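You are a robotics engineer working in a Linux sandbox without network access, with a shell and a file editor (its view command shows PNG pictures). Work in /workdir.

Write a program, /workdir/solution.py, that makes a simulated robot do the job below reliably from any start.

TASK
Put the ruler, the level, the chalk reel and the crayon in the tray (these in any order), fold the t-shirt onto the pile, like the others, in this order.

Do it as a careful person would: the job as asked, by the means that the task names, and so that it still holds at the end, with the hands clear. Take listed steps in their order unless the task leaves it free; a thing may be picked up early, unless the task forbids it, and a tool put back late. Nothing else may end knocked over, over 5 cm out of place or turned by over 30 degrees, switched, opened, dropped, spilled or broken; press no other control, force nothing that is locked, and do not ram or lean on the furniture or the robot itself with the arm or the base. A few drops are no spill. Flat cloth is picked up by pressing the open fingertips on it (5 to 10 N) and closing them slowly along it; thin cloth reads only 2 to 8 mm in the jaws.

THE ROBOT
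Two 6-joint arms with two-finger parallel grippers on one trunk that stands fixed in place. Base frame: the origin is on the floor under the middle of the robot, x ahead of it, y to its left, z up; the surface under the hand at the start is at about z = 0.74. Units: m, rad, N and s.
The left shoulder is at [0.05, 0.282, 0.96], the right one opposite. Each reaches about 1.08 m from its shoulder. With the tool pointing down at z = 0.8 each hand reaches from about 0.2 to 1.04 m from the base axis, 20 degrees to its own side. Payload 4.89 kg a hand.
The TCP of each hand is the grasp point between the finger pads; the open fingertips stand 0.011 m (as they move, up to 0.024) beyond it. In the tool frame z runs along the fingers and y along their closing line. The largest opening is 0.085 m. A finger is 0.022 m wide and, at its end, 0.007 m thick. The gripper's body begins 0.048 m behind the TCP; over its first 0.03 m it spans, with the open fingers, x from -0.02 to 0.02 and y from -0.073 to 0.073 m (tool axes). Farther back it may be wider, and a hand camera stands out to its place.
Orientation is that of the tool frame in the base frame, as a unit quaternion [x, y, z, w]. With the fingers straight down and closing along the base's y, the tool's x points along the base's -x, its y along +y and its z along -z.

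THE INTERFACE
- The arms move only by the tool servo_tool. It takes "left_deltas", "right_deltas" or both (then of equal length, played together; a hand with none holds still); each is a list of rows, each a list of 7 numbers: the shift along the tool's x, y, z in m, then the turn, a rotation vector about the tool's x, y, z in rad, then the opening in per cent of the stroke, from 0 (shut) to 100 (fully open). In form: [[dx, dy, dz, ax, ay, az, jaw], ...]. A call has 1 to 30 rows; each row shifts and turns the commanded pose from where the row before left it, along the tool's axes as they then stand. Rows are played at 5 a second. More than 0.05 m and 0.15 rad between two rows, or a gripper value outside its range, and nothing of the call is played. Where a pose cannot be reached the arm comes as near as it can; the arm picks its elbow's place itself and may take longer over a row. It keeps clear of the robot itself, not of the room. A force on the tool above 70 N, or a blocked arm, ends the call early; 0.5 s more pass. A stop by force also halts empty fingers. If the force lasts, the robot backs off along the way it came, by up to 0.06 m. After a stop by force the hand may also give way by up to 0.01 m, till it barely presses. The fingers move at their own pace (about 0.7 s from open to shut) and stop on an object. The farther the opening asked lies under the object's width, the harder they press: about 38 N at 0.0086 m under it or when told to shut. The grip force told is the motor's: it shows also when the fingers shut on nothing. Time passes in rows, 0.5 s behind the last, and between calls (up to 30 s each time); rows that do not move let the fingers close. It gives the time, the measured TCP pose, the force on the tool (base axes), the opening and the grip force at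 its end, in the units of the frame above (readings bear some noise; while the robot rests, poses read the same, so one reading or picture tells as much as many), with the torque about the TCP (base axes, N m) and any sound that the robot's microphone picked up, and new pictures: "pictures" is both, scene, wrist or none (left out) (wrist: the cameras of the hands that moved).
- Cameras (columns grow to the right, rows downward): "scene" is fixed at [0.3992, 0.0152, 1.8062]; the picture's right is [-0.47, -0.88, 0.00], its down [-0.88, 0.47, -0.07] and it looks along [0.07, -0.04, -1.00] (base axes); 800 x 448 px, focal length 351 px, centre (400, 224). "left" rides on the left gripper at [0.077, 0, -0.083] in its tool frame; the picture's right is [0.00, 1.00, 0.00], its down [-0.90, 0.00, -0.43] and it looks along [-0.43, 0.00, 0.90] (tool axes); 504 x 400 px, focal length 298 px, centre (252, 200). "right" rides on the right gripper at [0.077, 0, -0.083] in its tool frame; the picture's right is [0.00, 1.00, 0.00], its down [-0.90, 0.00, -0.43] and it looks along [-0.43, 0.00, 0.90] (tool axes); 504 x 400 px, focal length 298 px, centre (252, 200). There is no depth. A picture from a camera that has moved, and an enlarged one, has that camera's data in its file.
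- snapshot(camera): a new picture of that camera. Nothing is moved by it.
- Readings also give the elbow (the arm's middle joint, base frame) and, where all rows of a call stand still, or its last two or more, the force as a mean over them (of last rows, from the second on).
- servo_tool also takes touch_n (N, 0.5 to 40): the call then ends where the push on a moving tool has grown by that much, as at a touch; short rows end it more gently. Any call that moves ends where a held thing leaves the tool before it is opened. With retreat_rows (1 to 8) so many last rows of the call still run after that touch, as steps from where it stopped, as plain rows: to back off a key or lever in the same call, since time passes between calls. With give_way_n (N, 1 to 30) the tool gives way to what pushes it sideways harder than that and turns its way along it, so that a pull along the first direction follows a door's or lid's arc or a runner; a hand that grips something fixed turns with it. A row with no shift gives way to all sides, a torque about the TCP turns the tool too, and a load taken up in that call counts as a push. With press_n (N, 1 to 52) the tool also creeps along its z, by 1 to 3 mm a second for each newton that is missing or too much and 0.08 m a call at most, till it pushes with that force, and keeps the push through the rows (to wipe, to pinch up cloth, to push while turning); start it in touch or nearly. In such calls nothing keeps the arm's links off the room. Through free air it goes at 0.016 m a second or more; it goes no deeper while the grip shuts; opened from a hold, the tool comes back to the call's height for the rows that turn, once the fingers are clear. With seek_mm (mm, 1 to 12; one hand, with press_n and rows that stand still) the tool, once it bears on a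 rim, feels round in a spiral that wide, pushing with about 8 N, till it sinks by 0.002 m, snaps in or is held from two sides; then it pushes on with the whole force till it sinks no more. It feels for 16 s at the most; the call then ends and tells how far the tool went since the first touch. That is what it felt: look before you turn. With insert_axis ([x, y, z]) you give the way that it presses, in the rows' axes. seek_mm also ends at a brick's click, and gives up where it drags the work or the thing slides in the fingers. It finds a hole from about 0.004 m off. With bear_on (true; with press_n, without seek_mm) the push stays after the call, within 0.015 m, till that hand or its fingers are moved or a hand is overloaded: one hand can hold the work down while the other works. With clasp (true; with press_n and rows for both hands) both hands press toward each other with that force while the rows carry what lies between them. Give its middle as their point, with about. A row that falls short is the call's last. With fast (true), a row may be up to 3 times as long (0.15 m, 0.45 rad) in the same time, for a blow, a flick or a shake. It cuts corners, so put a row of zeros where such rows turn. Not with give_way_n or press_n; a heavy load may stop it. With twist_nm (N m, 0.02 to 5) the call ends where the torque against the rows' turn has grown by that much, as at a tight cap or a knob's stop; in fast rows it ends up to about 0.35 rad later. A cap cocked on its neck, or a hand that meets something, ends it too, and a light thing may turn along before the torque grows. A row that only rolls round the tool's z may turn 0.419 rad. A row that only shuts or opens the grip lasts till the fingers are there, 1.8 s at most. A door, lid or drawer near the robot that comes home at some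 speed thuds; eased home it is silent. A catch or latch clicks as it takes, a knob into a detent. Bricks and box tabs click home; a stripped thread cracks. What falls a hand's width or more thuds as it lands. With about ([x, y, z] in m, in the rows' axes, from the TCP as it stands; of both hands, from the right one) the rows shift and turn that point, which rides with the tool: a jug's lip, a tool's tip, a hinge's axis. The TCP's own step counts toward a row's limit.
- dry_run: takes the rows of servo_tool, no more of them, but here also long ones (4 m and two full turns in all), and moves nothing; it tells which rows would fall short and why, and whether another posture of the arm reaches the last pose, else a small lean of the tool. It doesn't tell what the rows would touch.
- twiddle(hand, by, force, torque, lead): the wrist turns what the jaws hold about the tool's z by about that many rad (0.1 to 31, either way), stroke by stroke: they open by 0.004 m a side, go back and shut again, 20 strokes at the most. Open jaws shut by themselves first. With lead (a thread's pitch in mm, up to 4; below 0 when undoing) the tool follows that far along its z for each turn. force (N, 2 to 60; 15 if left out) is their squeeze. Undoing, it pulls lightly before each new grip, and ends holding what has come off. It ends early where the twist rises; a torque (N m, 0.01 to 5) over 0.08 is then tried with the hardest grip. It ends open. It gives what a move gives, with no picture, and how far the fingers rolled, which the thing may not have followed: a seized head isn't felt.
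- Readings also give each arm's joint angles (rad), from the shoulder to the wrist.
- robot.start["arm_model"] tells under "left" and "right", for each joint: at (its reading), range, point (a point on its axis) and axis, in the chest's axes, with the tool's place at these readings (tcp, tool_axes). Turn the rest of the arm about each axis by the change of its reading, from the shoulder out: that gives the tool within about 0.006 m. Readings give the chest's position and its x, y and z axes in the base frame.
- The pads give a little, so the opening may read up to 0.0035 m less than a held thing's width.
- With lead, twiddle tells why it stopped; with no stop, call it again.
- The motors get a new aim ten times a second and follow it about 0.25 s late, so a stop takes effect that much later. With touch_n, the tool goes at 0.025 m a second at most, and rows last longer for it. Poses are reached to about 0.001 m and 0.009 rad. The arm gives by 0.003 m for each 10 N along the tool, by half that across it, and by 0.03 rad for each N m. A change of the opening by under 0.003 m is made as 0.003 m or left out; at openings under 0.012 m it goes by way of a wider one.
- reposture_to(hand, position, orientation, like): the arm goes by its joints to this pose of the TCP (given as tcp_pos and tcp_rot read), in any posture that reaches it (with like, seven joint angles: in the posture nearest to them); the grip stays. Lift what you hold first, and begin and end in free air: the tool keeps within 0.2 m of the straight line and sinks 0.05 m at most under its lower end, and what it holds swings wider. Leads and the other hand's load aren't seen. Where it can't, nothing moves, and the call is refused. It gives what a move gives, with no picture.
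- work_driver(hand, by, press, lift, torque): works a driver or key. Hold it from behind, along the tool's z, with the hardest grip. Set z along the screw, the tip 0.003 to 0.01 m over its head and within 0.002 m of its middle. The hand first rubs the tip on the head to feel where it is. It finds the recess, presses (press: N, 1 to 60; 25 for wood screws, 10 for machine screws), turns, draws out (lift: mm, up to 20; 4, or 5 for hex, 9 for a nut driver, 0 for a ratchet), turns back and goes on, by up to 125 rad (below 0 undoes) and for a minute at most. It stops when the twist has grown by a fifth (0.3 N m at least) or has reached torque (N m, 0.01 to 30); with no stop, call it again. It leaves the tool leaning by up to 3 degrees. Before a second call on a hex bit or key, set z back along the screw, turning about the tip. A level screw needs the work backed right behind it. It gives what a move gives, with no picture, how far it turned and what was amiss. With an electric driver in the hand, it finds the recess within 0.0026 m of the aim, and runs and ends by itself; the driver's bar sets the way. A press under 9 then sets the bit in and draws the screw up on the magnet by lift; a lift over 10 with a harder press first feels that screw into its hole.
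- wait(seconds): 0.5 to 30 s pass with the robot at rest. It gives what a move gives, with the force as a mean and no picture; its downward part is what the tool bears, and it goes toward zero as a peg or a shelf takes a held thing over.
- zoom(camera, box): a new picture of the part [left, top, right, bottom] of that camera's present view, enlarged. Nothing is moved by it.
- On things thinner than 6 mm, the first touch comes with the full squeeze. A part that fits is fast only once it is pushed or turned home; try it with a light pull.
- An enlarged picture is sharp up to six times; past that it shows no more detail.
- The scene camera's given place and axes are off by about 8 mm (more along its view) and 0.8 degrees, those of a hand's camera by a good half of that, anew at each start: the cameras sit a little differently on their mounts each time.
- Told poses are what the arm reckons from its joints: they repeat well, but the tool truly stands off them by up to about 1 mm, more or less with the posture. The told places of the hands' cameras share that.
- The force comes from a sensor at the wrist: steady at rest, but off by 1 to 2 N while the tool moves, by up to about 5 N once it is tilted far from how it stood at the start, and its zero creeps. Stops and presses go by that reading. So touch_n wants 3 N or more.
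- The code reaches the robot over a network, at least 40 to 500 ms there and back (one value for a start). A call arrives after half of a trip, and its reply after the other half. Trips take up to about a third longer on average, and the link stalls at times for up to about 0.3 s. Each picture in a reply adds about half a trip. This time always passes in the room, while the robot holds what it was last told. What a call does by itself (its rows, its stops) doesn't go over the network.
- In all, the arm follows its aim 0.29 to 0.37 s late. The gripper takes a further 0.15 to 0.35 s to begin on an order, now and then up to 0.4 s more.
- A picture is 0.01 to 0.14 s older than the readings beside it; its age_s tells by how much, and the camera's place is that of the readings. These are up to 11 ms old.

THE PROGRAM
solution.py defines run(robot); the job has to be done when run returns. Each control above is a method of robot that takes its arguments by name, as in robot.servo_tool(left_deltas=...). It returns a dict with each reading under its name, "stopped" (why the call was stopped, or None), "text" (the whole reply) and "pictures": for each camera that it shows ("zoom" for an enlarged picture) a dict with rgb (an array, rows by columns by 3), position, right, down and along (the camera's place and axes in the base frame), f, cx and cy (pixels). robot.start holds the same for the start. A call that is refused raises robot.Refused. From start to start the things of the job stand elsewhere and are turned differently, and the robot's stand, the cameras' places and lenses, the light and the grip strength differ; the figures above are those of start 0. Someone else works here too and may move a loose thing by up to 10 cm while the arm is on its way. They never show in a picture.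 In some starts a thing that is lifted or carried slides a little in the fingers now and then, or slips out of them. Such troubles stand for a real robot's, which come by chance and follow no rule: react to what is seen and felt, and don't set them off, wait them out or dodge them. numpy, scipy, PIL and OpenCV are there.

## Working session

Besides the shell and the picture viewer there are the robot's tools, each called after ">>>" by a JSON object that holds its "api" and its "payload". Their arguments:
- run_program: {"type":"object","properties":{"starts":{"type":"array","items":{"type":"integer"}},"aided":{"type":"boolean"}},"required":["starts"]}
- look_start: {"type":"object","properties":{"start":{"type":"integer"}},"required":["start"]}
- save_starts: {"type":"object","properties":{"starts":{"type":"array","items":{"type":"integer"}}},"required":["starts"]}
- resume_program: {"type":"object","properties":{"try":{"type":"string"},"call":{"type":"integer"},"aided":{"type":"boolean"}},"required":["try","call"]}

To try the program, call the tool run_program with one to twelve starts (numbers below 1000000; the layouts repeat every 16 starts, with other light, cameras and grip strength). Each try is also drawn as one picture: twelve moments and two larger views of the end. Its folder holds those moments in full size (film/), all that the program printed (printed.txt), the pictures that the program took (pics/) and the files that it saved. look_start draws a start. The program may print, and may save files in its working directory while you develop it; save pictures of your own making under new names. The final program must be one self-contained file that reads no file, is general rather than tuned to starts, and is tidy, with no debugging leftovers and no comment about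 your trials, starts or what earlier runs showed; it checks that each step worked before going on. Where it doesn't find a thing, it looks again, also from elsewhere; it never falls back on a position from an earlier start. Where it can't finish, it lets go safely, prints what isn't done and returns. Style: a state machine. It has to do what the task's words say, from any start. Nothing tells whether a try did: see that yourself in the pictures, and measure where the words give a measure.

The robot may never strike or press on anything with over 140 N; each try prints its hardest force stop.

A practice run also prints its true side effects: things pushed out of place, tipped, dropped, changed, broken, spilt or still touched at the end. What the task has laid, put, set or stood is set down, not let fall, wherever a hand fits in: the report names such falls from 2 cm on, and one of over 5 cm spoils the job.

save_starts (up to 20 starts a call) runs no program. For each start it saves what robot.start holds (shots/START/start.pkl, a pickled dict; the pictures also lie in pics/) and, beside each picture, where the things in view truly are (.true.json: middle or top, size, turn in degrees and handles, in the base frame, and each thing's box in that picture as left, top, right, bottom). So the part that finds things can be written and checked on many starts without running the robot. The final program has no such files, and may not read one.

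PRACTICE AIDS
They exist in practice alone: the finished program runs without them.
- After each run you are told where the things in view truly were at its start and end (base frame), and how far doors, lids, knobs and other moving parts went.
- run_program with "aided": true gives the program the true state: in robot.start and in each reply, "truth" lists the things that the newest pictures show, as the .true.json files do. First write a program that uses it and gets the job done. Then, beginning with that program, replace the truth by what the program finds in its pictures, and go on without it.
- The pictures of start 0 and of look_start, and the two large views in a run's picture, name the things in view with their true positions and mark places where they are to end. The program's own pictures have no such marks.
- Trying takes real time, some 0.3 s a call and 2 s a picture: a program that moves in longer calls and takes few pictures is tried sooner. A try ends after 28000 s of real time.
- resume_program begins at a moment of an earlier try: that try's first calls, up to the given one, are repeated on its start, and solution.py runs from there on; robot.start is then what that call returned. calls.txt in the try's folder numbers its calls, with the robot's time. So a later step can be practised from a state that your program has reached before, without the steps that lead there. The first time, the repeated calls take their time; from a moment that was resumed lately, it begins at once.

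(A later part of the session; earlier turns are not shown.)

```bash
cd /workdir; ls; ls runs | tail -20; wc -l src/*.py; cat src/f_shirt.py
```

```text
dev
old
pics
runs
shots
solution.py
src
start0
v
009_start7
010_start12
011_start0
011_start1
011_start11
011_start12
011_start13
011_start4
012_start0
012_start1
012_start11
012_start12
012_start13
012_start14
012_start15
012_start2
012_start4
012_start7
012_start8
012_start9
   90 src/a_base.py
  148 src/b_see.py
   53 src/c_fit.py
  158 src/d_arms.py
  149 src/e_tools.py
  228 src/f_shirt.py
  826 total
class ShirtStates:
    """The states that fold the shirt onto the pile.

    The shirt is folded in half on the table.  Then both its sides are folded under in one hold, as
    it is laid on the pile.  That takes two hands, and the left arm cannot reach the pile, so the
    tray is slid out of the way and the pile is slid nearer.  Both are slid back at the end.
    """

    PILE_H = 0.04
    SHRINK = 0.008      # by which the folded shirt gets shorter as its sides are folded
    SPARE = 0.004
    DRIFT = 0.027
    NEAR = 0.022
    SIDE = -1
    GAP = 0.022
    LEFTMOST = 0.24

    def __init__(self, arms, tray):
        self.arms, self.tray, self.tray_home = arms, tray, tray
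        self.shirt = self.print = self.pile = self.pile_home = None

    def pinch(self, poses, jaw, force):
        """Pinch up the cloth at a pose for each hand."""
        arms = self.arms
        arms.move({hand: [pose._replace(h=pose.h + 0.08, jaw=jaw), pose._replace(jaw=jaw)] for hand, pose in poses.items()})
        arms.grip(poses, *[jaw] * 5, press_n=force)
        arms.grip(poses, *np.linspace(jaw, 16, 4)[1:], 0, 0, press_n=force)

    def let_go(self, hands):
        self.arms.grip(hands, 28)
        self.arms.move({hand: [self.arms.pose(hand)._replace(h=self.arms.pose(hand).h + 0.08)] for hand in hands}, 0.03)

    def carry(self, lines, step):
        """Move both hands through pairs of poses."""
        self.arms.move({hand: [line[hand] for line in lines] for hand in lines[0]}, step)

    def find_shirt(self):
        views = [self.arms.look(RIGHT, (0.42, -0.3), 0.6), self.arms.look(RIGHT, (0.70, -0.3), 0.52)]
        for _ in range(3):
            shirt = fit_flat_shirt(views, (0.65, -0.3))
            log("shirt", shirt.frame, shirt.whole, np.round(shirt.extent(), 3))  #dev
            if shirt.whole:
                break
            views += [self.arms.look(RIGHT, shirt.frame(u, 0), 0.55) for u in ((-0.2, 0.1) if len(views) == 2 else (-0.05,))]
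        self.shirt, self.print = shirt, Print(shirt)
        return self.find_pile

    def find_pile(self):
        def measure(view):
            box, cloth = fit_folded([view], Frame(guess, 0), 0.025)
            return box if cloth.whole and 0.2 < box.width < 0.36 else None

        guess = self.shirt.frame(-0.19, -0.43)
        for _ in range(3):
            guess = fit_folded([self.arms.look(RIGHT, guess, 0.62)], Frame(guess, 0), 0.025)[0].origin
            self.pile = self.pile_home = self.arms.calibrate(RIGHT, guess, 0.55, measure)
            if self.pile:
                log("pile", self.pile, self.arms.camera_error[RIGHT])  #dev
                return self.make_room
        raise Trouble("the pile is not to be seen")

    def see_tray(self):
        for height in (0.42, 0.52):
            view = self.arms.look(LEFT, self.tray.origin, height, -90)
            box = view.find(TRAY) or view.find(TRAY, whole=False)
            if box:
                self.tray = Box(box.origin, nearest_turn(box.yaw, self.tray.yaw), TRAY.length, TRAY.width)
            if view.find(TRAY):
                log("tray", self.tray)  #dev
                return
        raise Trouble("the tray is not to be seen")

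    def slide_tray(self, way, step):
        """Take the tray by its near wall and slide it through these frames."""
        def pose(frame, h=TRAY.height - 0.014, jaw=0):
            return Pose(frame(0.003 - TRAY.length / 2, 0), h, frame.yaw - 90, jaw)

        arms = self.arms
        for _ in range(4):
            self.see_tray()
            if np.linalg.norm(self.tray.origin - way[-1].origin) < 0.015 and abs(self.tray.yaw - way[-1].yaw) < 6:
                return
            arms.move({LEFT: [pose(self.tray, 0.12, 24), pose(self.tray, 0.06, 24)]})
            if not arms.go({LEFT: [pose(self.tray, jaw=24)]}, touch_n=5):
                arms.grip([LEFT], 0)
                arms.go({LEFT: [pose(frame) for frame in way]}, step)
                self.tray = arms.pose(LEFT)
                self.tray = Frame(self.tray.xy, self.tray.yaw + 90).moved(TRAY.length / 2, 0)
                arms.grip([LEFT], 24)
            arms.rise([LEFT], 0.12)
        raise Trouble("the tray could not be slid to its place")

    def make_room(self):
        """Choose the place for the half-folded shirt at the table's left end, and clear it of the tray."""
        shirt = self.shirt
        bare = Frame((0.68, shirt.frame(0.1, shirt.extent()[1][1] + 0.19)[1]), 0)
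        view = self.arms.look(LEFT, bare(0, 0.12), 0.56, -90)
        far, left = bare(view.table_ends(bare.moved(0, 0.08)), view.table_ends(bare.moved(0.08, 0, 90)))
        fold = max(shirt.frame(shirt.extent()[0][0], 0)[0], 0.33)
        self.place = Frame((fold, min(left - 0.25, self.LEFTMOST)), self.pile.yaw)
        log("table", round(far, 3), round(left, 3), "place", self.place)  #dev
        self.slide_tray([Frame((self.tray.origin[0], bare.origin[1]), 0),
                         Frame((min(fold + 0.45, far - TRAY.length) + TRAY.length / 2, bare.origin[1]), 0)], 0.02)
        return self.fold_in_half

    def fold_in_half(self):
        """Lift the shirt by a line across its middle and lay it down with its lower half beneath."""
        arms, shirt, place = self.arms, self.shirt, self.place
        hem, collar = shirt.along(0, 0.15)[0], shirt.extent()[1][0]
        fold = collar - self.pile.length - self.SHRINK
        half = np.diff(shirt.across(fold - 0.04))[0] / 2 - 0.021
        self.lower_half, start = fold - hem, shirt.frame.moved(fold, 0)

        def line(frame, u, h, spread=0.005, free=1):
            return {hand: Pose(frame(u, side * (half + spread)), h, frame.yaw - 90 * side, 0, free=free)
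                    for hand, side in ((LEFT, 1), (RIGHT, -1))}

        for force in (7, 10, 12):
            self.pinch(line(start, 0, 0.004, 0, 0), 40, force)
            if min(map(arms.opening, ARM_AXIS)) > 0.002:
                break
            self.let_go([LEFT, RIGHT])
        else:
            raise Trouble("the shirt could not be pinched up")
        self.carry([line(start, 0, 0.05), line(start.moved(0, 0.12), 0.02, 0.40), line(place, 0.41, 0.42)], 0.04)
        self.carry([line(place, u, h) for u, h in ((0.40, 0.37), (0.32, 0.27), (0.06, 0.03), (0, 0.01))], 0.03)
        self.let_go([LEFT, RIGHT])
        return self.fetch_pile

    def see_half(self):
        middle = self.place.moved(0.18, 0)
        view = self.arms.look(LEFT, middle(0, -0.04), 0.62)
        chest, fit = self.print.locate(Cloth([view], middle, 0.008, (0.3, 0.2)))
        if fit < 0.7:
            raise Trouble("the shirt does not lie smooth after its first fold")
        self.half = Cloth([view], chest, 0.008, (0.46, 0.39), middle.origin)
        log("half", chest, round(fit, 2), [np.round(self.half.along(v), 3) for v in (-0.22, -0.14, 0, 0.14, 0.22)], np.round(self.half.extent(), 3))  #dev

    def see_pile(self):
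        box, cloth = fit_folded([self.arms.look(RIGHT, self.pile.origin, 0.55, -90)], self.pile, 0.025)
        log("pile now", box, self.pile, cloth.whole)  #dev
        self.pile = Box(box.origin, box.yaw, self.pile.length, self.pile.width)

    def push_pile(self, goal):
        """Slide the pile sideways with the right hand's open fingers against its foot."""
        pile = self.pile
        side = -np.sign(pile.local(goal.origin)[1])

        def pose(frame, gap, h=-0.004):
            frame = frame.moved(0, 0, -self.twist)
            return Pose(frame(0, side * (pile.width / 2 + 0.006 + gap)), h, frame.yaw - 90, 100, 18 * unit(frame.yaw - 90 * side))

        self.arms.move({RIGHT: [pose(pile, 0.03, 0.13), pose(pile, 0.03), pose(pile, 0.008)]})
        self.arms.move({RIGHT: [pose(goal, 0), pose(goal, 0.025), pose(goal, 0.025, 0.13)]}, 0.03)
        self.pile = Box(goal.origin, goal.yaw, pile.length, pile.width)

    def fetch_pile(self):
        self.see_half()
        self.see_pile()
        shift = self.pile.local(self.half.points)[:, 1].min() - self.GAP - self.pile.width / 2
        goal, self.twist = Frame(self.pile.origin + (0, shift), self.pile.yaw), 0
        self.push_pile(goal)
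        self.see_pile()
        self.twist = self.pile.yaw - goal.yaw
        return self.fold_sides

    def fold_sides(self):
        """Lift the shirt by the line of one side's fold, lay the other side on the pile, and the rest back over it."""
        arms, side, width = self.arms, self.SIDE, self.pile.width + self.SPARE
        near, far = self.NEAR, self.lower_half - 0.038

        def line(frame, v, h, spread=0.001, free=1.4):
            return {LEFT: Pose(frame(far + spread, side * v), h, frame.yaw - 180, 0, free=free),
                    RIGHT: Pose(frame(near - spread, side * v), h, frame.yaw, 0, free=free)}

        for _ in range(3):
            fold = np.median([self.half.along(side * (width / 2 - inward))[0] for inward in (0, 0.03, 0.06)])
            start = self.half.frame.moved(fold, 0)
            self.pinch(line(start, self.pile.width / 2, 0.006, 0, 0), 60, 10)
            if arms.opening(LEFT) > 0.0045 and arms.opening(RIGHT) > 0.003:
                break
            self.let_go([LEFT, RIGHT])
            self.see_half()
            far -= 0.012
        else:
            raise Trouble("the half-folded shirt could not be pinched up")
        hang, top = self.pile.width / 2 + self.shirt.extent()[1][1], self.PILE_H
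        goal = self.pile.moved(-self.pile.length / 2, -side * self.DRIFT)
        tip = hang - 1.5 * width
        self.carry([line(start, width / 2, 0.05), line(start, width / 2 + 0.10, hang - 0.04),
                    line(goal, tip + 0.02, top + hang + 0.015)], 0.04)
        self.carry([line(goal, v, top + h) for v, h in (
            (tip, hang - 0.025), (-width / 2, width - 0.01), (0, 0.17), (width / 2, 0.02))], 0.03)
        self.let_go([LEFT, RIGHT])
        return self.check_fold

    def check_fold(self):
        view = self.arms.look(RIGHT, self.pile.origin, 0.55, -90)
        box, cloth = fit_folded([view], self.pile, 0.04)
        chest, fit = self.print.locate(Cloth([view], self.pile, 0.052, (0.3, 0.3)))
        log("on pile", box, self.pile.local(box.origin), "chest", self.pile.local(chest(self.shirt.extent()[1][0], 0)), round(chest.yaw - self.pile.yaw, 1), round(fit, 2))  #dev
        return self.tidy_up

    def tidy_up(self):
        self.slide_tray([self.tray_home], 0.004)
        self.arms.move({hand: [pose] for hand, pose in self.arms.REST.items()})
        self.push_pile(self.pile_home)
        self.see_pile()
        for v, lean, yaw in ((0.27, -35, -90), (-0.27, 35, 90)):  #dev
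            self.arms.move({RIGHT: [Pose(self.pile(0, v), 0.25, yaw, 100, (0, lean)), Pose(self.pile(0, v), 0.10, yaw, 100, (0, lean))]}); self.arms.view(RIGHT); self.arms.rise([RIGHT], 0.25)  #dev
        return None


def run_states(state):
    while state:
        log("==", state.__name__)  #dev
        state = state()


def run(robot):
    arms = Arms(robot)
    tools = ToolStates(arms)
    try:
        run_states(tools.find_tray)
        if TOOLS_ONLY: return  #dev
        run_states(ShirtStates(arms, tools.tray).find_shirt)
    except (Trouble, robot.Refused) as trouble:
        print("Not done:", trouble)
```

```bash
cd /workdir; cat src/a_base.py src/d_arms.py; cat dev/v1.py; cat dev/devhead.py
```

```text
"""Put the four tools in the tray, then fold the t-shirt and lay it on the pile.

Lengths are in metres and angles in degrees.  Heights called `h` are those of the
fingertips over the table.
"""
from collections import namedtuple
from itertools import combinations

import cv2
import numpy as np
from scipy.spatial.transform import Rotation

LEFT, RIGHT = "left", "right"
TABLE_Z = 0.74
ARM_AXIS = {LEFT: np.array([0.06, 0.42]), RIGHT: np.array([0.06, -0.42])}
CAMERA_ON_TOOL = np.array([0.077, 0.0, -0.083])
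STROKE = 0.085

Kind = namedtuple("Kind", "colour length width height")
TOOLS = {
    "chalk reel": Kind("grey", 0.080, 0.052, 0.030),
    "level": Kind("green", 0.100, 0.032, 0.018),
    "ruler": Kind("yellow", 0.120, 0.022, 0.020),
    "crayon": Kind("orange", 0.110, 0.016, 0.016),
}
TRAY = Kind("red", 0.200, 0.170, 0.040)


class Trouble(Exception):
    """A step could not be done."""


# ---------------------------------------------------------------- geometry

def unit(angle):
    return np.array([np.cos(np.radians(angle)), np.sin(np.radians(angle))])


def heading(vector):
    return float(np.degrees(np.arctan2(vector[1], vector[0])))


def nearest_turn(angle, to, period=180):
    """The angle, changed by whole periods, that lies nearest to another."""
    return to + (angle - to + period / 2) % period - period / 2


class Frame:
    """Axes u and v on the table, v to the left of u."""

    def __init__(self, origin, yaw):
        self.origin, self.yaw = np.array(origin, float), float(yaw)
        self.axes = np.array([unit(yaw), unit(yaw + 90)])

    def __call__(self, u, v):
        return self.origin + np.stack(np.broadcast_arrays(u, v), -1) @ self.axes

    def local(self, points):
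        return (np.asarray(points) - self.origin) @ self.axes.T

    def moved(self, u, v, turn=0.0):
        return Frame(self(u, v), self.yaw + turn)


class Box(Frame):
    """A rectangle about its middle, with its length along u."""

    def __init__(self, origin, yaw, length, width):
        super().__init__(origin, yaw)
        self.length, self.width = length, width

    @classmethod
    def around(cls, points):
        middle, (a, b), yaw = cv2.minAreaRect(np.float32(points) * 1000)
        return cls(np.divide(middle, 1000), nearest_turn(yaw + 90 * (b > a), 0),
                   max(a, b) / 1000, min(a, b) / 1000)

    @classmethod
    def along_spread(cls, points):
        """The box of a rounded shape, along the way that it spreads most."""
        frame = Frame(points.mean(0), nearest_turn(heading(np.linalg.eigh(np.cov(points.T))[1][:, 1]), 0))
        return cls(frame.origin, frame.yaw, *np.ptp(frame.local(points), axis=0))

    def corners(self):
        return self(np.array([1, 1, -1, -1]) * self.length / 2, np.array([1, -1, -1, 1]) * self.width / 2)

    def holds(self, points, margin=0.0):
        return bool((np.abs(self.local(points)) <= [self.length / 2 + margin, self.width / 2 + margin]).all())


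# ------------------------------------------------------------------ motion

# The place of the shut fingertips, the tool's turn about the vertical, the opening in per cent,
# the way and angle by which the fingers point off the vertical, and how far (0 to 1) a lean that
# the reach calls for may tilt the fingers' closing line.
Pose = namedtuple("Pose", "xy h yaw jaw lean free", defaults=(100.0, (0.0, 0.0), 1.0))
TIP = 0.024
# How far from its arm's axis a hand reaches at these outward leans, on the table and 0.55 over it.
REACH_LEANS = (-40, 0, 15, 25, 35, 45, 55, 65, 75)
REACH = np.array([[0.700, 0.892, 0.962, 1.005, 1.040, 1.062, 1.078, 1.088, 1.090],
                  [0.450, 0.640, 0.740, 0.810, 0.870, 0.930, 0.972, 1.010, 1.035]])


def orientation(yaw, lean):
    tilt = Rotation.from_rotvec(np.radians([lean[1], -lean[0], 0.0]))
    return (tilt * Rotation.from_euler("z", yaw, degrees=True)).as_matrix() @ np.diag([-1.0, 1.0, -1.0])


def tcp_of(hand, pose):
    """The TCP's place and axes for a pose, leaning out when it is far and in when it is close."""
    away = np.asarray(pose.xy) - ARM_AXIS[hand]
    distance = np.linalg.norm(away)
    radial, lean = away / distance, np.array(pose.lean, float)
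    least = np.interp(distance, REACH[0] + (REACH[1] - REACH[0]) * (pose.h / 0.55) ** 2, REACH_LEANS)
    most = (distance - 0.305 + 0.25 * min(pose.h, 0.15)) / 0.0048
    missing = np.clip(lean @ radial, least, max(least, most)) - lean @ radial
    square = unit(pose.yaw) * np.sign(unit(pose.yaw) @ radial)
    way = pose.free * radial + (1 - pose.free) * square
    lean += way * np.clip(missing / max(0.45, way @ radial), -35, 75)
    axes = orientation(pose.yaw, lean)
    return np.r_[pose.xy, TABLE_Z + pose.h] - TIP * axes[:, 2], axes


def turn_between(axes, other):
    return Rotation.from_matrix(axes.T @ other).as_rotvec()


class Arms:
    """Moves the hands through poses and takes their pictures."""

    REST = {LEFT: Pose((0.45, 0.45), 0.30, -90), RIGHT: Pose((0.48, -0.55), 0.34, 0)}

    def __init__(self, robot):
        self.robot, self.reading = robot, robot.start
        self.aim = {hand: Pose((0, 0), 0, 0) for hand in ARM_AXIS}
        self.table_tint = {hand: (0.22, -0.22) for hand in ARM_AXIS}
        self.camera_error = {hand: np.zeros(2) for hand in ARM_AXIS}

    def tcp(self, hand):
        return np.array(self.reading[hand + "_tcp_pos"]), Rotation.from_quat(self.reading[hand + "_tcp_rot"]).as_matrix()

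    def pose(self, hand):
        place, axes = self.tcp(hand)
        tip, way = place + TIP * axes[:, 2], axes[:, 2]
        lean = unit(heading(way)) * np.degrees(np.arccos(np.clip(-way[2], -1, 1)))
        yaw = heading(-(orientation(0, -lean) @ orientation(0, (0, 0)) @ axes)[:, 0])
        return self.aim[hand]._replace(xy=tip[:2], h=tip[2] - TABLE_Z, lean=lean,
                                       yaw=nearest_turn(yaw, self.aim[hand].yaw, 360))

    def opening(self, hand):
        return self.reading[hand + "_opening"]

    def servo(self, rows, **options):
        self.reading = self.robot.servo_tool(**{hand + "_deltas": rows[hand] for hand in rows}, **options)
        log_call(self, rows, options)  #dev

    def grip(self, hands, *openings, **options):
        self.servo({hand: [[0, 0, 0, 0, 0, 0, float(jaw)] for jaw in openings] for hand in hands}, **options)
        for hand in hands:
            self.aim[hand] = self.aim[hand]._replace(jaw=openings[-1])

    def go(self, ways, step=0.045, **options):
        """Take each hand through its list of poses.  Returns why the move was stopped, if it was."""
        path, at, stalls = self.path(ways, step), 0, 0
        for hand in ways:
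            self.aim[hand] = ways[hand][-1]
        while True:
            part = path[at:at + 30]
            self.servo({hand: self.rows(hand, [point[hand] for point in part]) for hand in ways}, **options)
            if self.reading["stopped"]:
                return self.reading["stopped"]
            misses = [max(self.miss(hand, *point[hand][:2]) for hand in ways) for point in part]
            if misses[-1] < 0.012:
                at += len(part)
                if at == len(path):
                    return None
            else:
                at, stalls = min(at + int(np.argmin(misses)) + 1, len(path) - 1), stalls + 1
                if stalls > 4:
                    raise Trouble("an arm cannot reach its place")

    def path(self, ways, step):
        """Points (place, axes, opening) for the hands, one row apart."""
        path, last = [], {hand: self.pose(hand) for hand in ways}
        for poses in zip(*ways.values()):
            legs = [(hand, last[hand], pose) for hand, pose in zip(ways, poses)]
            count = 1
            for hand, start, end in legs:
                (place, axes), (goal, goal_axes) = tcp_of(hand, start), tcp_of(hand, end._replace(yaw=start.yaw))
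                turn = np.hypot(np.radians(end.yaw - start.yaw), np.linalg.norm(turn_between(axes, goal_axes)))
                count = max(count, int(np.ceil(max(np.linalg.norm(goal - place) / step, turn / 0.125))))
            for share in np.arange(1, count + 1) / count:
                path.append({hand: (*tcp_of(hand, Pose(*((1 - share) * np.asarray(a) + share * np.asarray(b)
                                                         for a, b in zip(start, end)))), end.jaw)
                             for hand, start, end in legs})
            last = dict(zip(ways, poses))
        return path

    def rows(self, hand, points):
        (place, axes), rows = self.tcp(hand), []
        for goal, goal_axes, jaw in points:
            shift, turn = axes.T @ (goal - place), turn_between(axes, goal_axes)
            shift, turn = shift / max(1, np.linalg.norm(shift) / 0.0495), turn / max(1, np.linalg.norm(turn) / 0.148)
            rows.append([*map(float, shift), *map(float, turn), float(jaw)])
            place, axes = place + axes @ shift, axes @ Rotation.from_rotvec(turn).as_matrix()
        return rows

    def miss(self, hand, goal, goal_axes):
        place, axes = self.tcp(hand)
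        return max(np.linalg.norm(goal - place), 0.1 * np.linalg.norm(turn_between(axes, goal_axes)))

    def move(self, ways, step=0.045):
        """Like go, for moves that nothing should stop."""
        stopped = self.go(ways, step)
        if stopped:
            raise Trouble(f"a move was stopped: {stopped}")

    def rise(self, hands, h):
        self.move({hand: [self.pose(hand)._replace(h=max(h, self.pose(hand).h))] for hand in hands})

    def view(self, hand):
        picture = self.robot.snapshot(camera=hand)["pictures"][hand]
        error = Frame((0, 0), self.pose(hand).yaw)(*self.camera_error[hand])
        view = View(picture, self.table_tint[hand], -np.r_[error, 0])
        self.table_tint[hand] = view.table_tint
        return view

    def look(self, hand, xy, height, yaw=0.0):
        """A picture from straight above a place, with the other hand out of the way."""
        lean = -12.5 * unit(yaw)
        axes = orientation(yaw, lean)
        tip = np.r_[xy, height] - axes @ (CAMERA_ON_TOOL - [0, 0, TIP])
        self.move({**{other: [pose] for other, pose in self.REST.items()}, hand: [Pose(tip[:2], tip[2], yaw, 100, lean)]})
        return self.view(hand)

    def calibrate(self, hand, xy, height, measure):
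        """Measure a box from two opposite sides, which shows how the camera sits off its place."""
        first, second = (measure(self.look(hand, xy, height, yaw)) for yaw in (85, -95))
        if first is None or second is None:
            return None
        error = Frame((0, 0), 85).local(first.origin - second.origin) / 2
        if np.linalg.norm(error) > 0.02:
            return None
        self.camera_error[hand] += error
        return Box((first.origin + second.origin) / 2, (first.yaw + nearest_turn(second.yaw, first.yaw)) / 2,
                   (first.length + second.length) / 2, (first.width + second.width) / 2)


if startno() in (15,9): ShirtStates.GAP=-0.07
import os, re, time
T0 = time.time(); NCALL = [0]; TOOLS_ONLY = False
def startno():
    m = re.search(r'start(\d+)', os.getcwd()); return int(m.group(1)) if m else int(os.environ.get('STARTNO', 0))
def fmt(x):
    if isinstance(x, Frame):
        return f"<{x.origin[0]:.3f},{x.origin[1]:.3f} {x.yaw:.1f}d" + (f" {x.length:.3f}x{x.width:.3f}>" if isinstance(x, Box) else ">")
    if isinstance(x, np.ndarray): return str(np.round(x, 4).tolist())
    if isinstance(x, list): return '[' + ' '.join(map(fmt, x)) + ']'
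    return str(x)
def log(*a):
    with open('log.txt', 'a') as f: print(*map(fmt, a), file=f)
def log_call(arms, rows, options):
    r = arms.reading; NCALL[0] += 1
    log(f"   [{NCALL[0]} {time.time()-T0:.0f}s t={r['time']}] n={len(next(iter(rows.values())))}", options or '', r['stopped'] or '',
        *[f"{h[0]}:{np.round(arms.pose(h).xy,3).tolist()} h={arms.pose(h).h:.3f} ln={np.round(arms.pose(h).lean).astype(int).tolist()} F={r[h+'_force']} o={r[h+'_opening']} g={r[h+'_grip_force']}" for h in rows],
        *[l for l in r['text'].split('\n') if 'sound' in l.lower()])
```

```bash
cd /workdir; for s in 0 14 11 2 7 8 1 4 13 12 9 15; do echo "== $s"; grep -E "^(half|pile|on pile|table|shirt)" runs/012_start$s/log.txt; done; ls runs/012_start0 runs/012_start0/pics runs/012_start0/film
```

```text
== 0
shirt <0.709,-0.322 2.7d> False [[-0.344, -0.364], [0.344, 0.366]]
shirt <0.710,-0.321 2.8d> True [[-0.344, -0.366], [0.344, 0.366]]
pile <0.539,-0.764 0.7d 0.355x0.278> [-0.0026, -0.0007]
table 1.14 0.487 place <0.366,0.237 0.7d>
half <0.376,0.237 0.7d> 0.99 [[-0.021, 0.285] [-0.023, 0.321] [-0.027, 0.331] [-0.021, 0.321] [-0.019, 0.289]] [[-0.026, -0.314], [0.346, 0.244]]
pile now <0.540,-0.764 0.6d 0.353x0.278> <0.539,-0.764 0.7d 0.355x0.278> True
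pile now <0.538,-0.295 5.7d 0.361x0.361> <0.540,-0.238 0.6d 0.355x0.278> False
on pile <0.542,-0.295 5.6d 0.373x0.355> [0.0045, -0.0005] chest [0.1919, 0.005] 1.5 0.99
== 14
shirt <0.612,-0.375 3.0d> False [[-0.344, -0.368], [0.344, 0.366]]
shirt <0.612,-0.376 3.0d> True [[-0.344, -0.368], [0.344, 0.366]]
pile <0.441,-0.814 0.5d 0.355x0.278> [-0.0016, -0.0047]
table 1.036 0.437 place <0.330,0.187 0.5d>
half <0.330,0.193 0.5d> 1.0 [[-0.021, 0.291] [-0.023, 0.319] [-0.023, 0.331] [-0.021, 0.321] [-0.021, 0.291]] [[-0.024, -0.306], [0.346, 0.244]]
pile now <0.441,-0.815 0.3d 0.353x0.278> <0.441,-0.814 0.5d 0.355x0.278> True
pile now <0.446,-0.338 -2.3d 0.357x0.377> <0.441,-0.275 0.3d 0.355x0.278> False
on pile <0.450,-0.338 -2.6d 0.367x0.369> [0.0035, -0.0002] chest [0.1879, 0.0069] 1.5 0.99
== 11
shirt <0.561,-0.367 2.5d> False [[-0.348, -0.37], [0.348, 0.375]]
shirt <0.562,-0.367 2.6d> False [[-0.348, -0.37], [0.348, 0.376]]
shirt <0.562,-0.366 2.8d> True [[-0.35, -0.373], [0.348, 0.374]]
pile <0.389,-0.813 0.1d 0.361x0.283> [-0.0023, 0.0033]
table 0.988 0.447 place <0.330,0.197 0.1d>
half <0.326,0.195 0.1d> 1.01 [[-0.025, 0.287] [-0.027, 0.321] [-0.025, 0.333] [-0.019, 0.321] [-0.017, 0.291]] [[-0.026, -0.308], [0.348, 0.248]]
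pile now <0.389,-0.814 0.3d 0.362x0.282> <0.389,-0.813 0.1d 0.361x0.283> True
pile now <0.393,-0.339 0.8d 0.363x0.366> <0.389,-0.279 0.3d 0.361x0.283> False
on pile <0.405,-0.338 0.8d 0.383x0.359> [0.0115, 0.0009] chest [0.202, -0.0] 0.0 1.01
== 2
shirt <0.568,-0.322 3.3d> False [[-0.346, -0.37], [0.346, 0.368]]
shirt <0.568,-0.322 3.3d> True [[-0.346, -0.368], [0.346, 0.368]]
pile <0.391,-0.765 1.0d 0.355x0.279> [0.004, -0.0006]
table 0.984 0.485 place <0.330,0.235 1.0d>
half <0.328,0.237 1.0d> 1.01 [[-0.011, 0.301] [-0.013, 0.323] [-0.015, 0.331] [-0.013, 0.317] [-0.013, 0.289]] [[-0.014, -0.308], [0.346, 0.244]]
pile now <0.391,-0.765 0.9d 0.355x0.279> <0.391,-0.765 1.0d 0.355x0.279> True
pile now <0.389,-0.330 0.6d 0.361x0.421> <0.391,-0.233 0.9d 0.355x0.279> False
on pile <0.385,-0.331 -5.6d 0.371x0.404> [-0.0034, -0.0014] chest [0.1758, 0.0081] 2.0 0.99
== 7
shirt <0.618,-0.169 3.2d> False [[-0.344, -0.368], [0.344, 0.348]]
shirt <0.618,-0.169 3.1d> True [[-0.344, -0.368], [0.346, 0.366]]
pile <0.440,-0.615 0.7d 0.354x0.278> [0.0054, 0.003]
table 1.032 0.636 place <0.330,0.240 0.7d>
half <0.328,0.238 0.7d> 0.99 [[-0.005, 0.299] [-0.009, 0.325] [-0.013, 0.333] [-0.015, 0.323] [-0.015, 0.301]] [[-0.014, -0.308], [0.35, 0.304]]
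pile now <0.438,-0.615 0.7d 0.355x0.279> <0.440,-0.615 0.7d 0.354x0.278> True
pile now <0.445,-0.264 -4.8d 0.357x0.312> <0.438,-0.232 0.7d 0.354x0.278> False
on pile <0.445,-0.264 -4.9d 0.365x0.300> [-0.0005, -0.0008] chest [0.1778, 0.0102] 2.0 0.99
== 8
shirt <0.659,-0.220 2.8d> False [[-0.34, -0.361], [0.34, 0.36]]
shirt <0.662,-0.219 3.0d> True [[-0.344, -0.362], [0.342, 0.364]]
pile <0.490,-0.664 0.7d 0.352x0.276> [-0.0016, 0.0022]
table 1.08 0.583 place <0.330,0.240 0.7d>
half <0.336,0.240 0.7d> 1.03 [[-0.019, 0.279] [-0.023, 0.313] [-0.023, 0.327] [-0.017, 0.315] [-0.017, 0.285]] [[-0.024, -0.304], [0.34, 0.3]]
pile now <0.491,-0.664 0.7d 0.351x0.276> <0.490,-0.664 0.7d 0.352x0.276> True
pile now <0.493,-0.285 -1.2d 0.359x0.358> <0.491,-0.226 0.7d 0.352x0.276> False
on pile <0.493,-0.284 -2.9d 0.367x0.348> [-0.0005, 0.0005] chest [0.1896, 0.0123] 2.5 1.01
== 1
shirt <0.618,-0.223 3.1d> False [[-0.342, -0.364], [0.344, 0.354]]
shirt <0.618,-0.223 2.7d> True [[-0.344, -0.364], [0.344, 0.366]]
pile <0.440,-0.665 0.7d 0.352x0.277> [0.0048, -0.0011]
table 1.036 0.589 place <0.330,0.240 0.7d>
half <0.334,0.242 0.7d> 1.01 [[-0.013, 0.299] [-0.013, 0.319] [-0.015, 0.329] [-0.015, 0.319] [-0.013, 0.295]] [[-0.014, -0.31], [0.344, 0.31]]
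pile now <0.439,-0.665 1.0d 0.352x0.275> <0.440,-0.665 0.7d 0.352x0.277> True
pile now <0.435,-0.240 4.3d 0.351x0.271> <0.439,-0.231 1.0d 0.352x0.277> True
on pile <0.433,-0.240 5.3d 0.367x0.278> [-0.0015, 0.0003] chest [0.18, 0.004] 0.0 1.0
== 4
shirt <0.663,-0.221 3.2d> False [[-0.344, -0.369], [0.342, 0.356]]
shirt <0.664,-0.223 2.7d> True [[-0.344, -0.366], [0.344, 0.372]]
pile <0.490,-0.663 0.6d 0.357x0.279> [0.0001, -0.0015]
table 1.088 0.591 place <0.330,0.240 0.6d>
half <0.340,0.244 2.1d> 1.0 [[-0.027, 0.283] [-0.027, 0.317] [-0.027, 0.329] [-0.019, 0.319] [-0.015, 0.291]] [[-0.027, -0.304], [0.344, 0.304]]
pile now <0.490,-0.664 0.3d 0.357x0.279> <0.490,-0.663 0.6d 0.357x0.279> True
pile now <0.493,-0.270 1.3d 0.355x0.348> <0.490,-0.221 0.3d 0.357x0.279> False
on pile <0.498,-0.269 1.2d 0.377x0.339> [0.0045, 0.0006] chest [0.194, 0.008] 0.0 0.99
== 13
shirt <0.666,-0.319 2.7d> False [[-0.35, -0.37], [0.35, 0.378]]
shirt <0.665,-0.317 3.2d> True [[-0.348, -0.376], [0.348, 0.374]]
pile <0.488,-0.764 1.1d 0.363x0.285> [0.0029, 0.0035]
table 1.084 0.492 place <0.330,0.240 1.1d>
half <0.342,0.240 1.1d> 1.0 [[-0.013, 0.287] [-0.025, 0.321] [-0.031, 0.339] [-0.027, 0.321] [-0.023, 0.281]] [[-0.03, -0.276], [0.348, 0.262]]
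pile now <0.489,-0.764 0.9d 0.363x0.285> <0.488,-0.764 1.1d 0.363x0.285> True
== 12
shirt <0.559,-0.219 3.1d> False [[-0.346, -0.37], [0.346, 0.368]]
shirt <0.559,-0.219 3.3d> True [[-0.346, -0.372], [0.346, 0.368]]
pile <0.390,-0.664 0.5d 0.358x0.280> [-0.0048, 0.0011]
table 0.984 0.592 place <0.330,0.240 0.5d>
half <0.342,0.238 0.5d> 1.0 [[-0.023, 0.289] [-0.023, 0.319] [-0.027, 0.331] [-0.025, 0.317] [-0.025, 0.285]] [[-0.026, -0.306], [0.344, 0.304]]
pile now <0.391,-0.663 0.4d 0.359x0.281> <0.390,-0.664 0.5d 0.358x0.280> True
== 9
shirt <0.575,-0.319 2.9d> False [[-0.346, -0.37], [0.348, 0.37]]
shirt <0.576,-0.319 2.9d> True [[-0.348, -0.37], [0.346, 0.37]]
pile <0.391,-0.763 0.5d 0.356x0.280> [0.0106, -0.0006]
table 0.984 0.493 place <0.330,0.240 0.5d>
half <0.320,0.240 0.5d> 0.99 [[-0.005, 0.297] [-0.009, 0.317] [-0.011, 0.327] [-0.009, 0.317] [-0.007, 0.307]] [[-0.01, -0.304], [0.342, 0.242]]
pile now <0.390,-0.763 0.4d 0.357x0.280> <0.391,-0.763 0.5d 0.356x0.280> True
== 15
shirt <0.550,-0.318 2.9d> False [[-0.346, -0.368], [0.346, 0.372]]
shirt <0.552,-0.317 3.0d> True [[-0.346, -0.368], [0.346, 0.37]]
pile <0.390,-0.764 0.6d 0.357x0.281> [-0.0109, 0.004]
table 0.976 0.491 place <0.330,0.240 0.6d>
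runs/012_start0:
calls.txt
film
film.png
log.txt
pics
printed.txt
solution.py

runs/012_start0/film:
00_0s.png
01_21s.png
02_42s.png
03_61s.png
04_81s.png
05_98s.png
06_128s.png
07_157s.png
08_190s.png
09_230s.png
10_276s.png
11_314s.png

runs/012_start0/pics:
000_left.json
000_left.png
000_right.json
000_right.png
000_scene.json
000_scene.png
002_left.json
002_left.png
005_left.json
005_left.png
008_left.json
008_left.png
010_left.json
010_left.png
023_left.json
023_left.png
025_left.json
025_left.png
038_left.json
038_left.png
040_left.json
040_left.png
053_left.json
053_left.png
055_left.json
055_left.png
067_left.json
067_left.png
070_right.json
070_right.png
072_right.json
072_right.png
075_right.json
075_right.png
077_right.json
077_right.png
080_right.json
080_right.png
082_right.json
082_right.png
085_right.json
085_right.png
087_left.json
087_left.png
090_left.json
090_left.png
099_left.json
099_left.png
111_left.json
111_left.png
114_right.json
114_right.png
119_right.json
119_right.png
130_right.json
130_right.png
132_left.json
132_left.png
144_left.json
144_left.png
```

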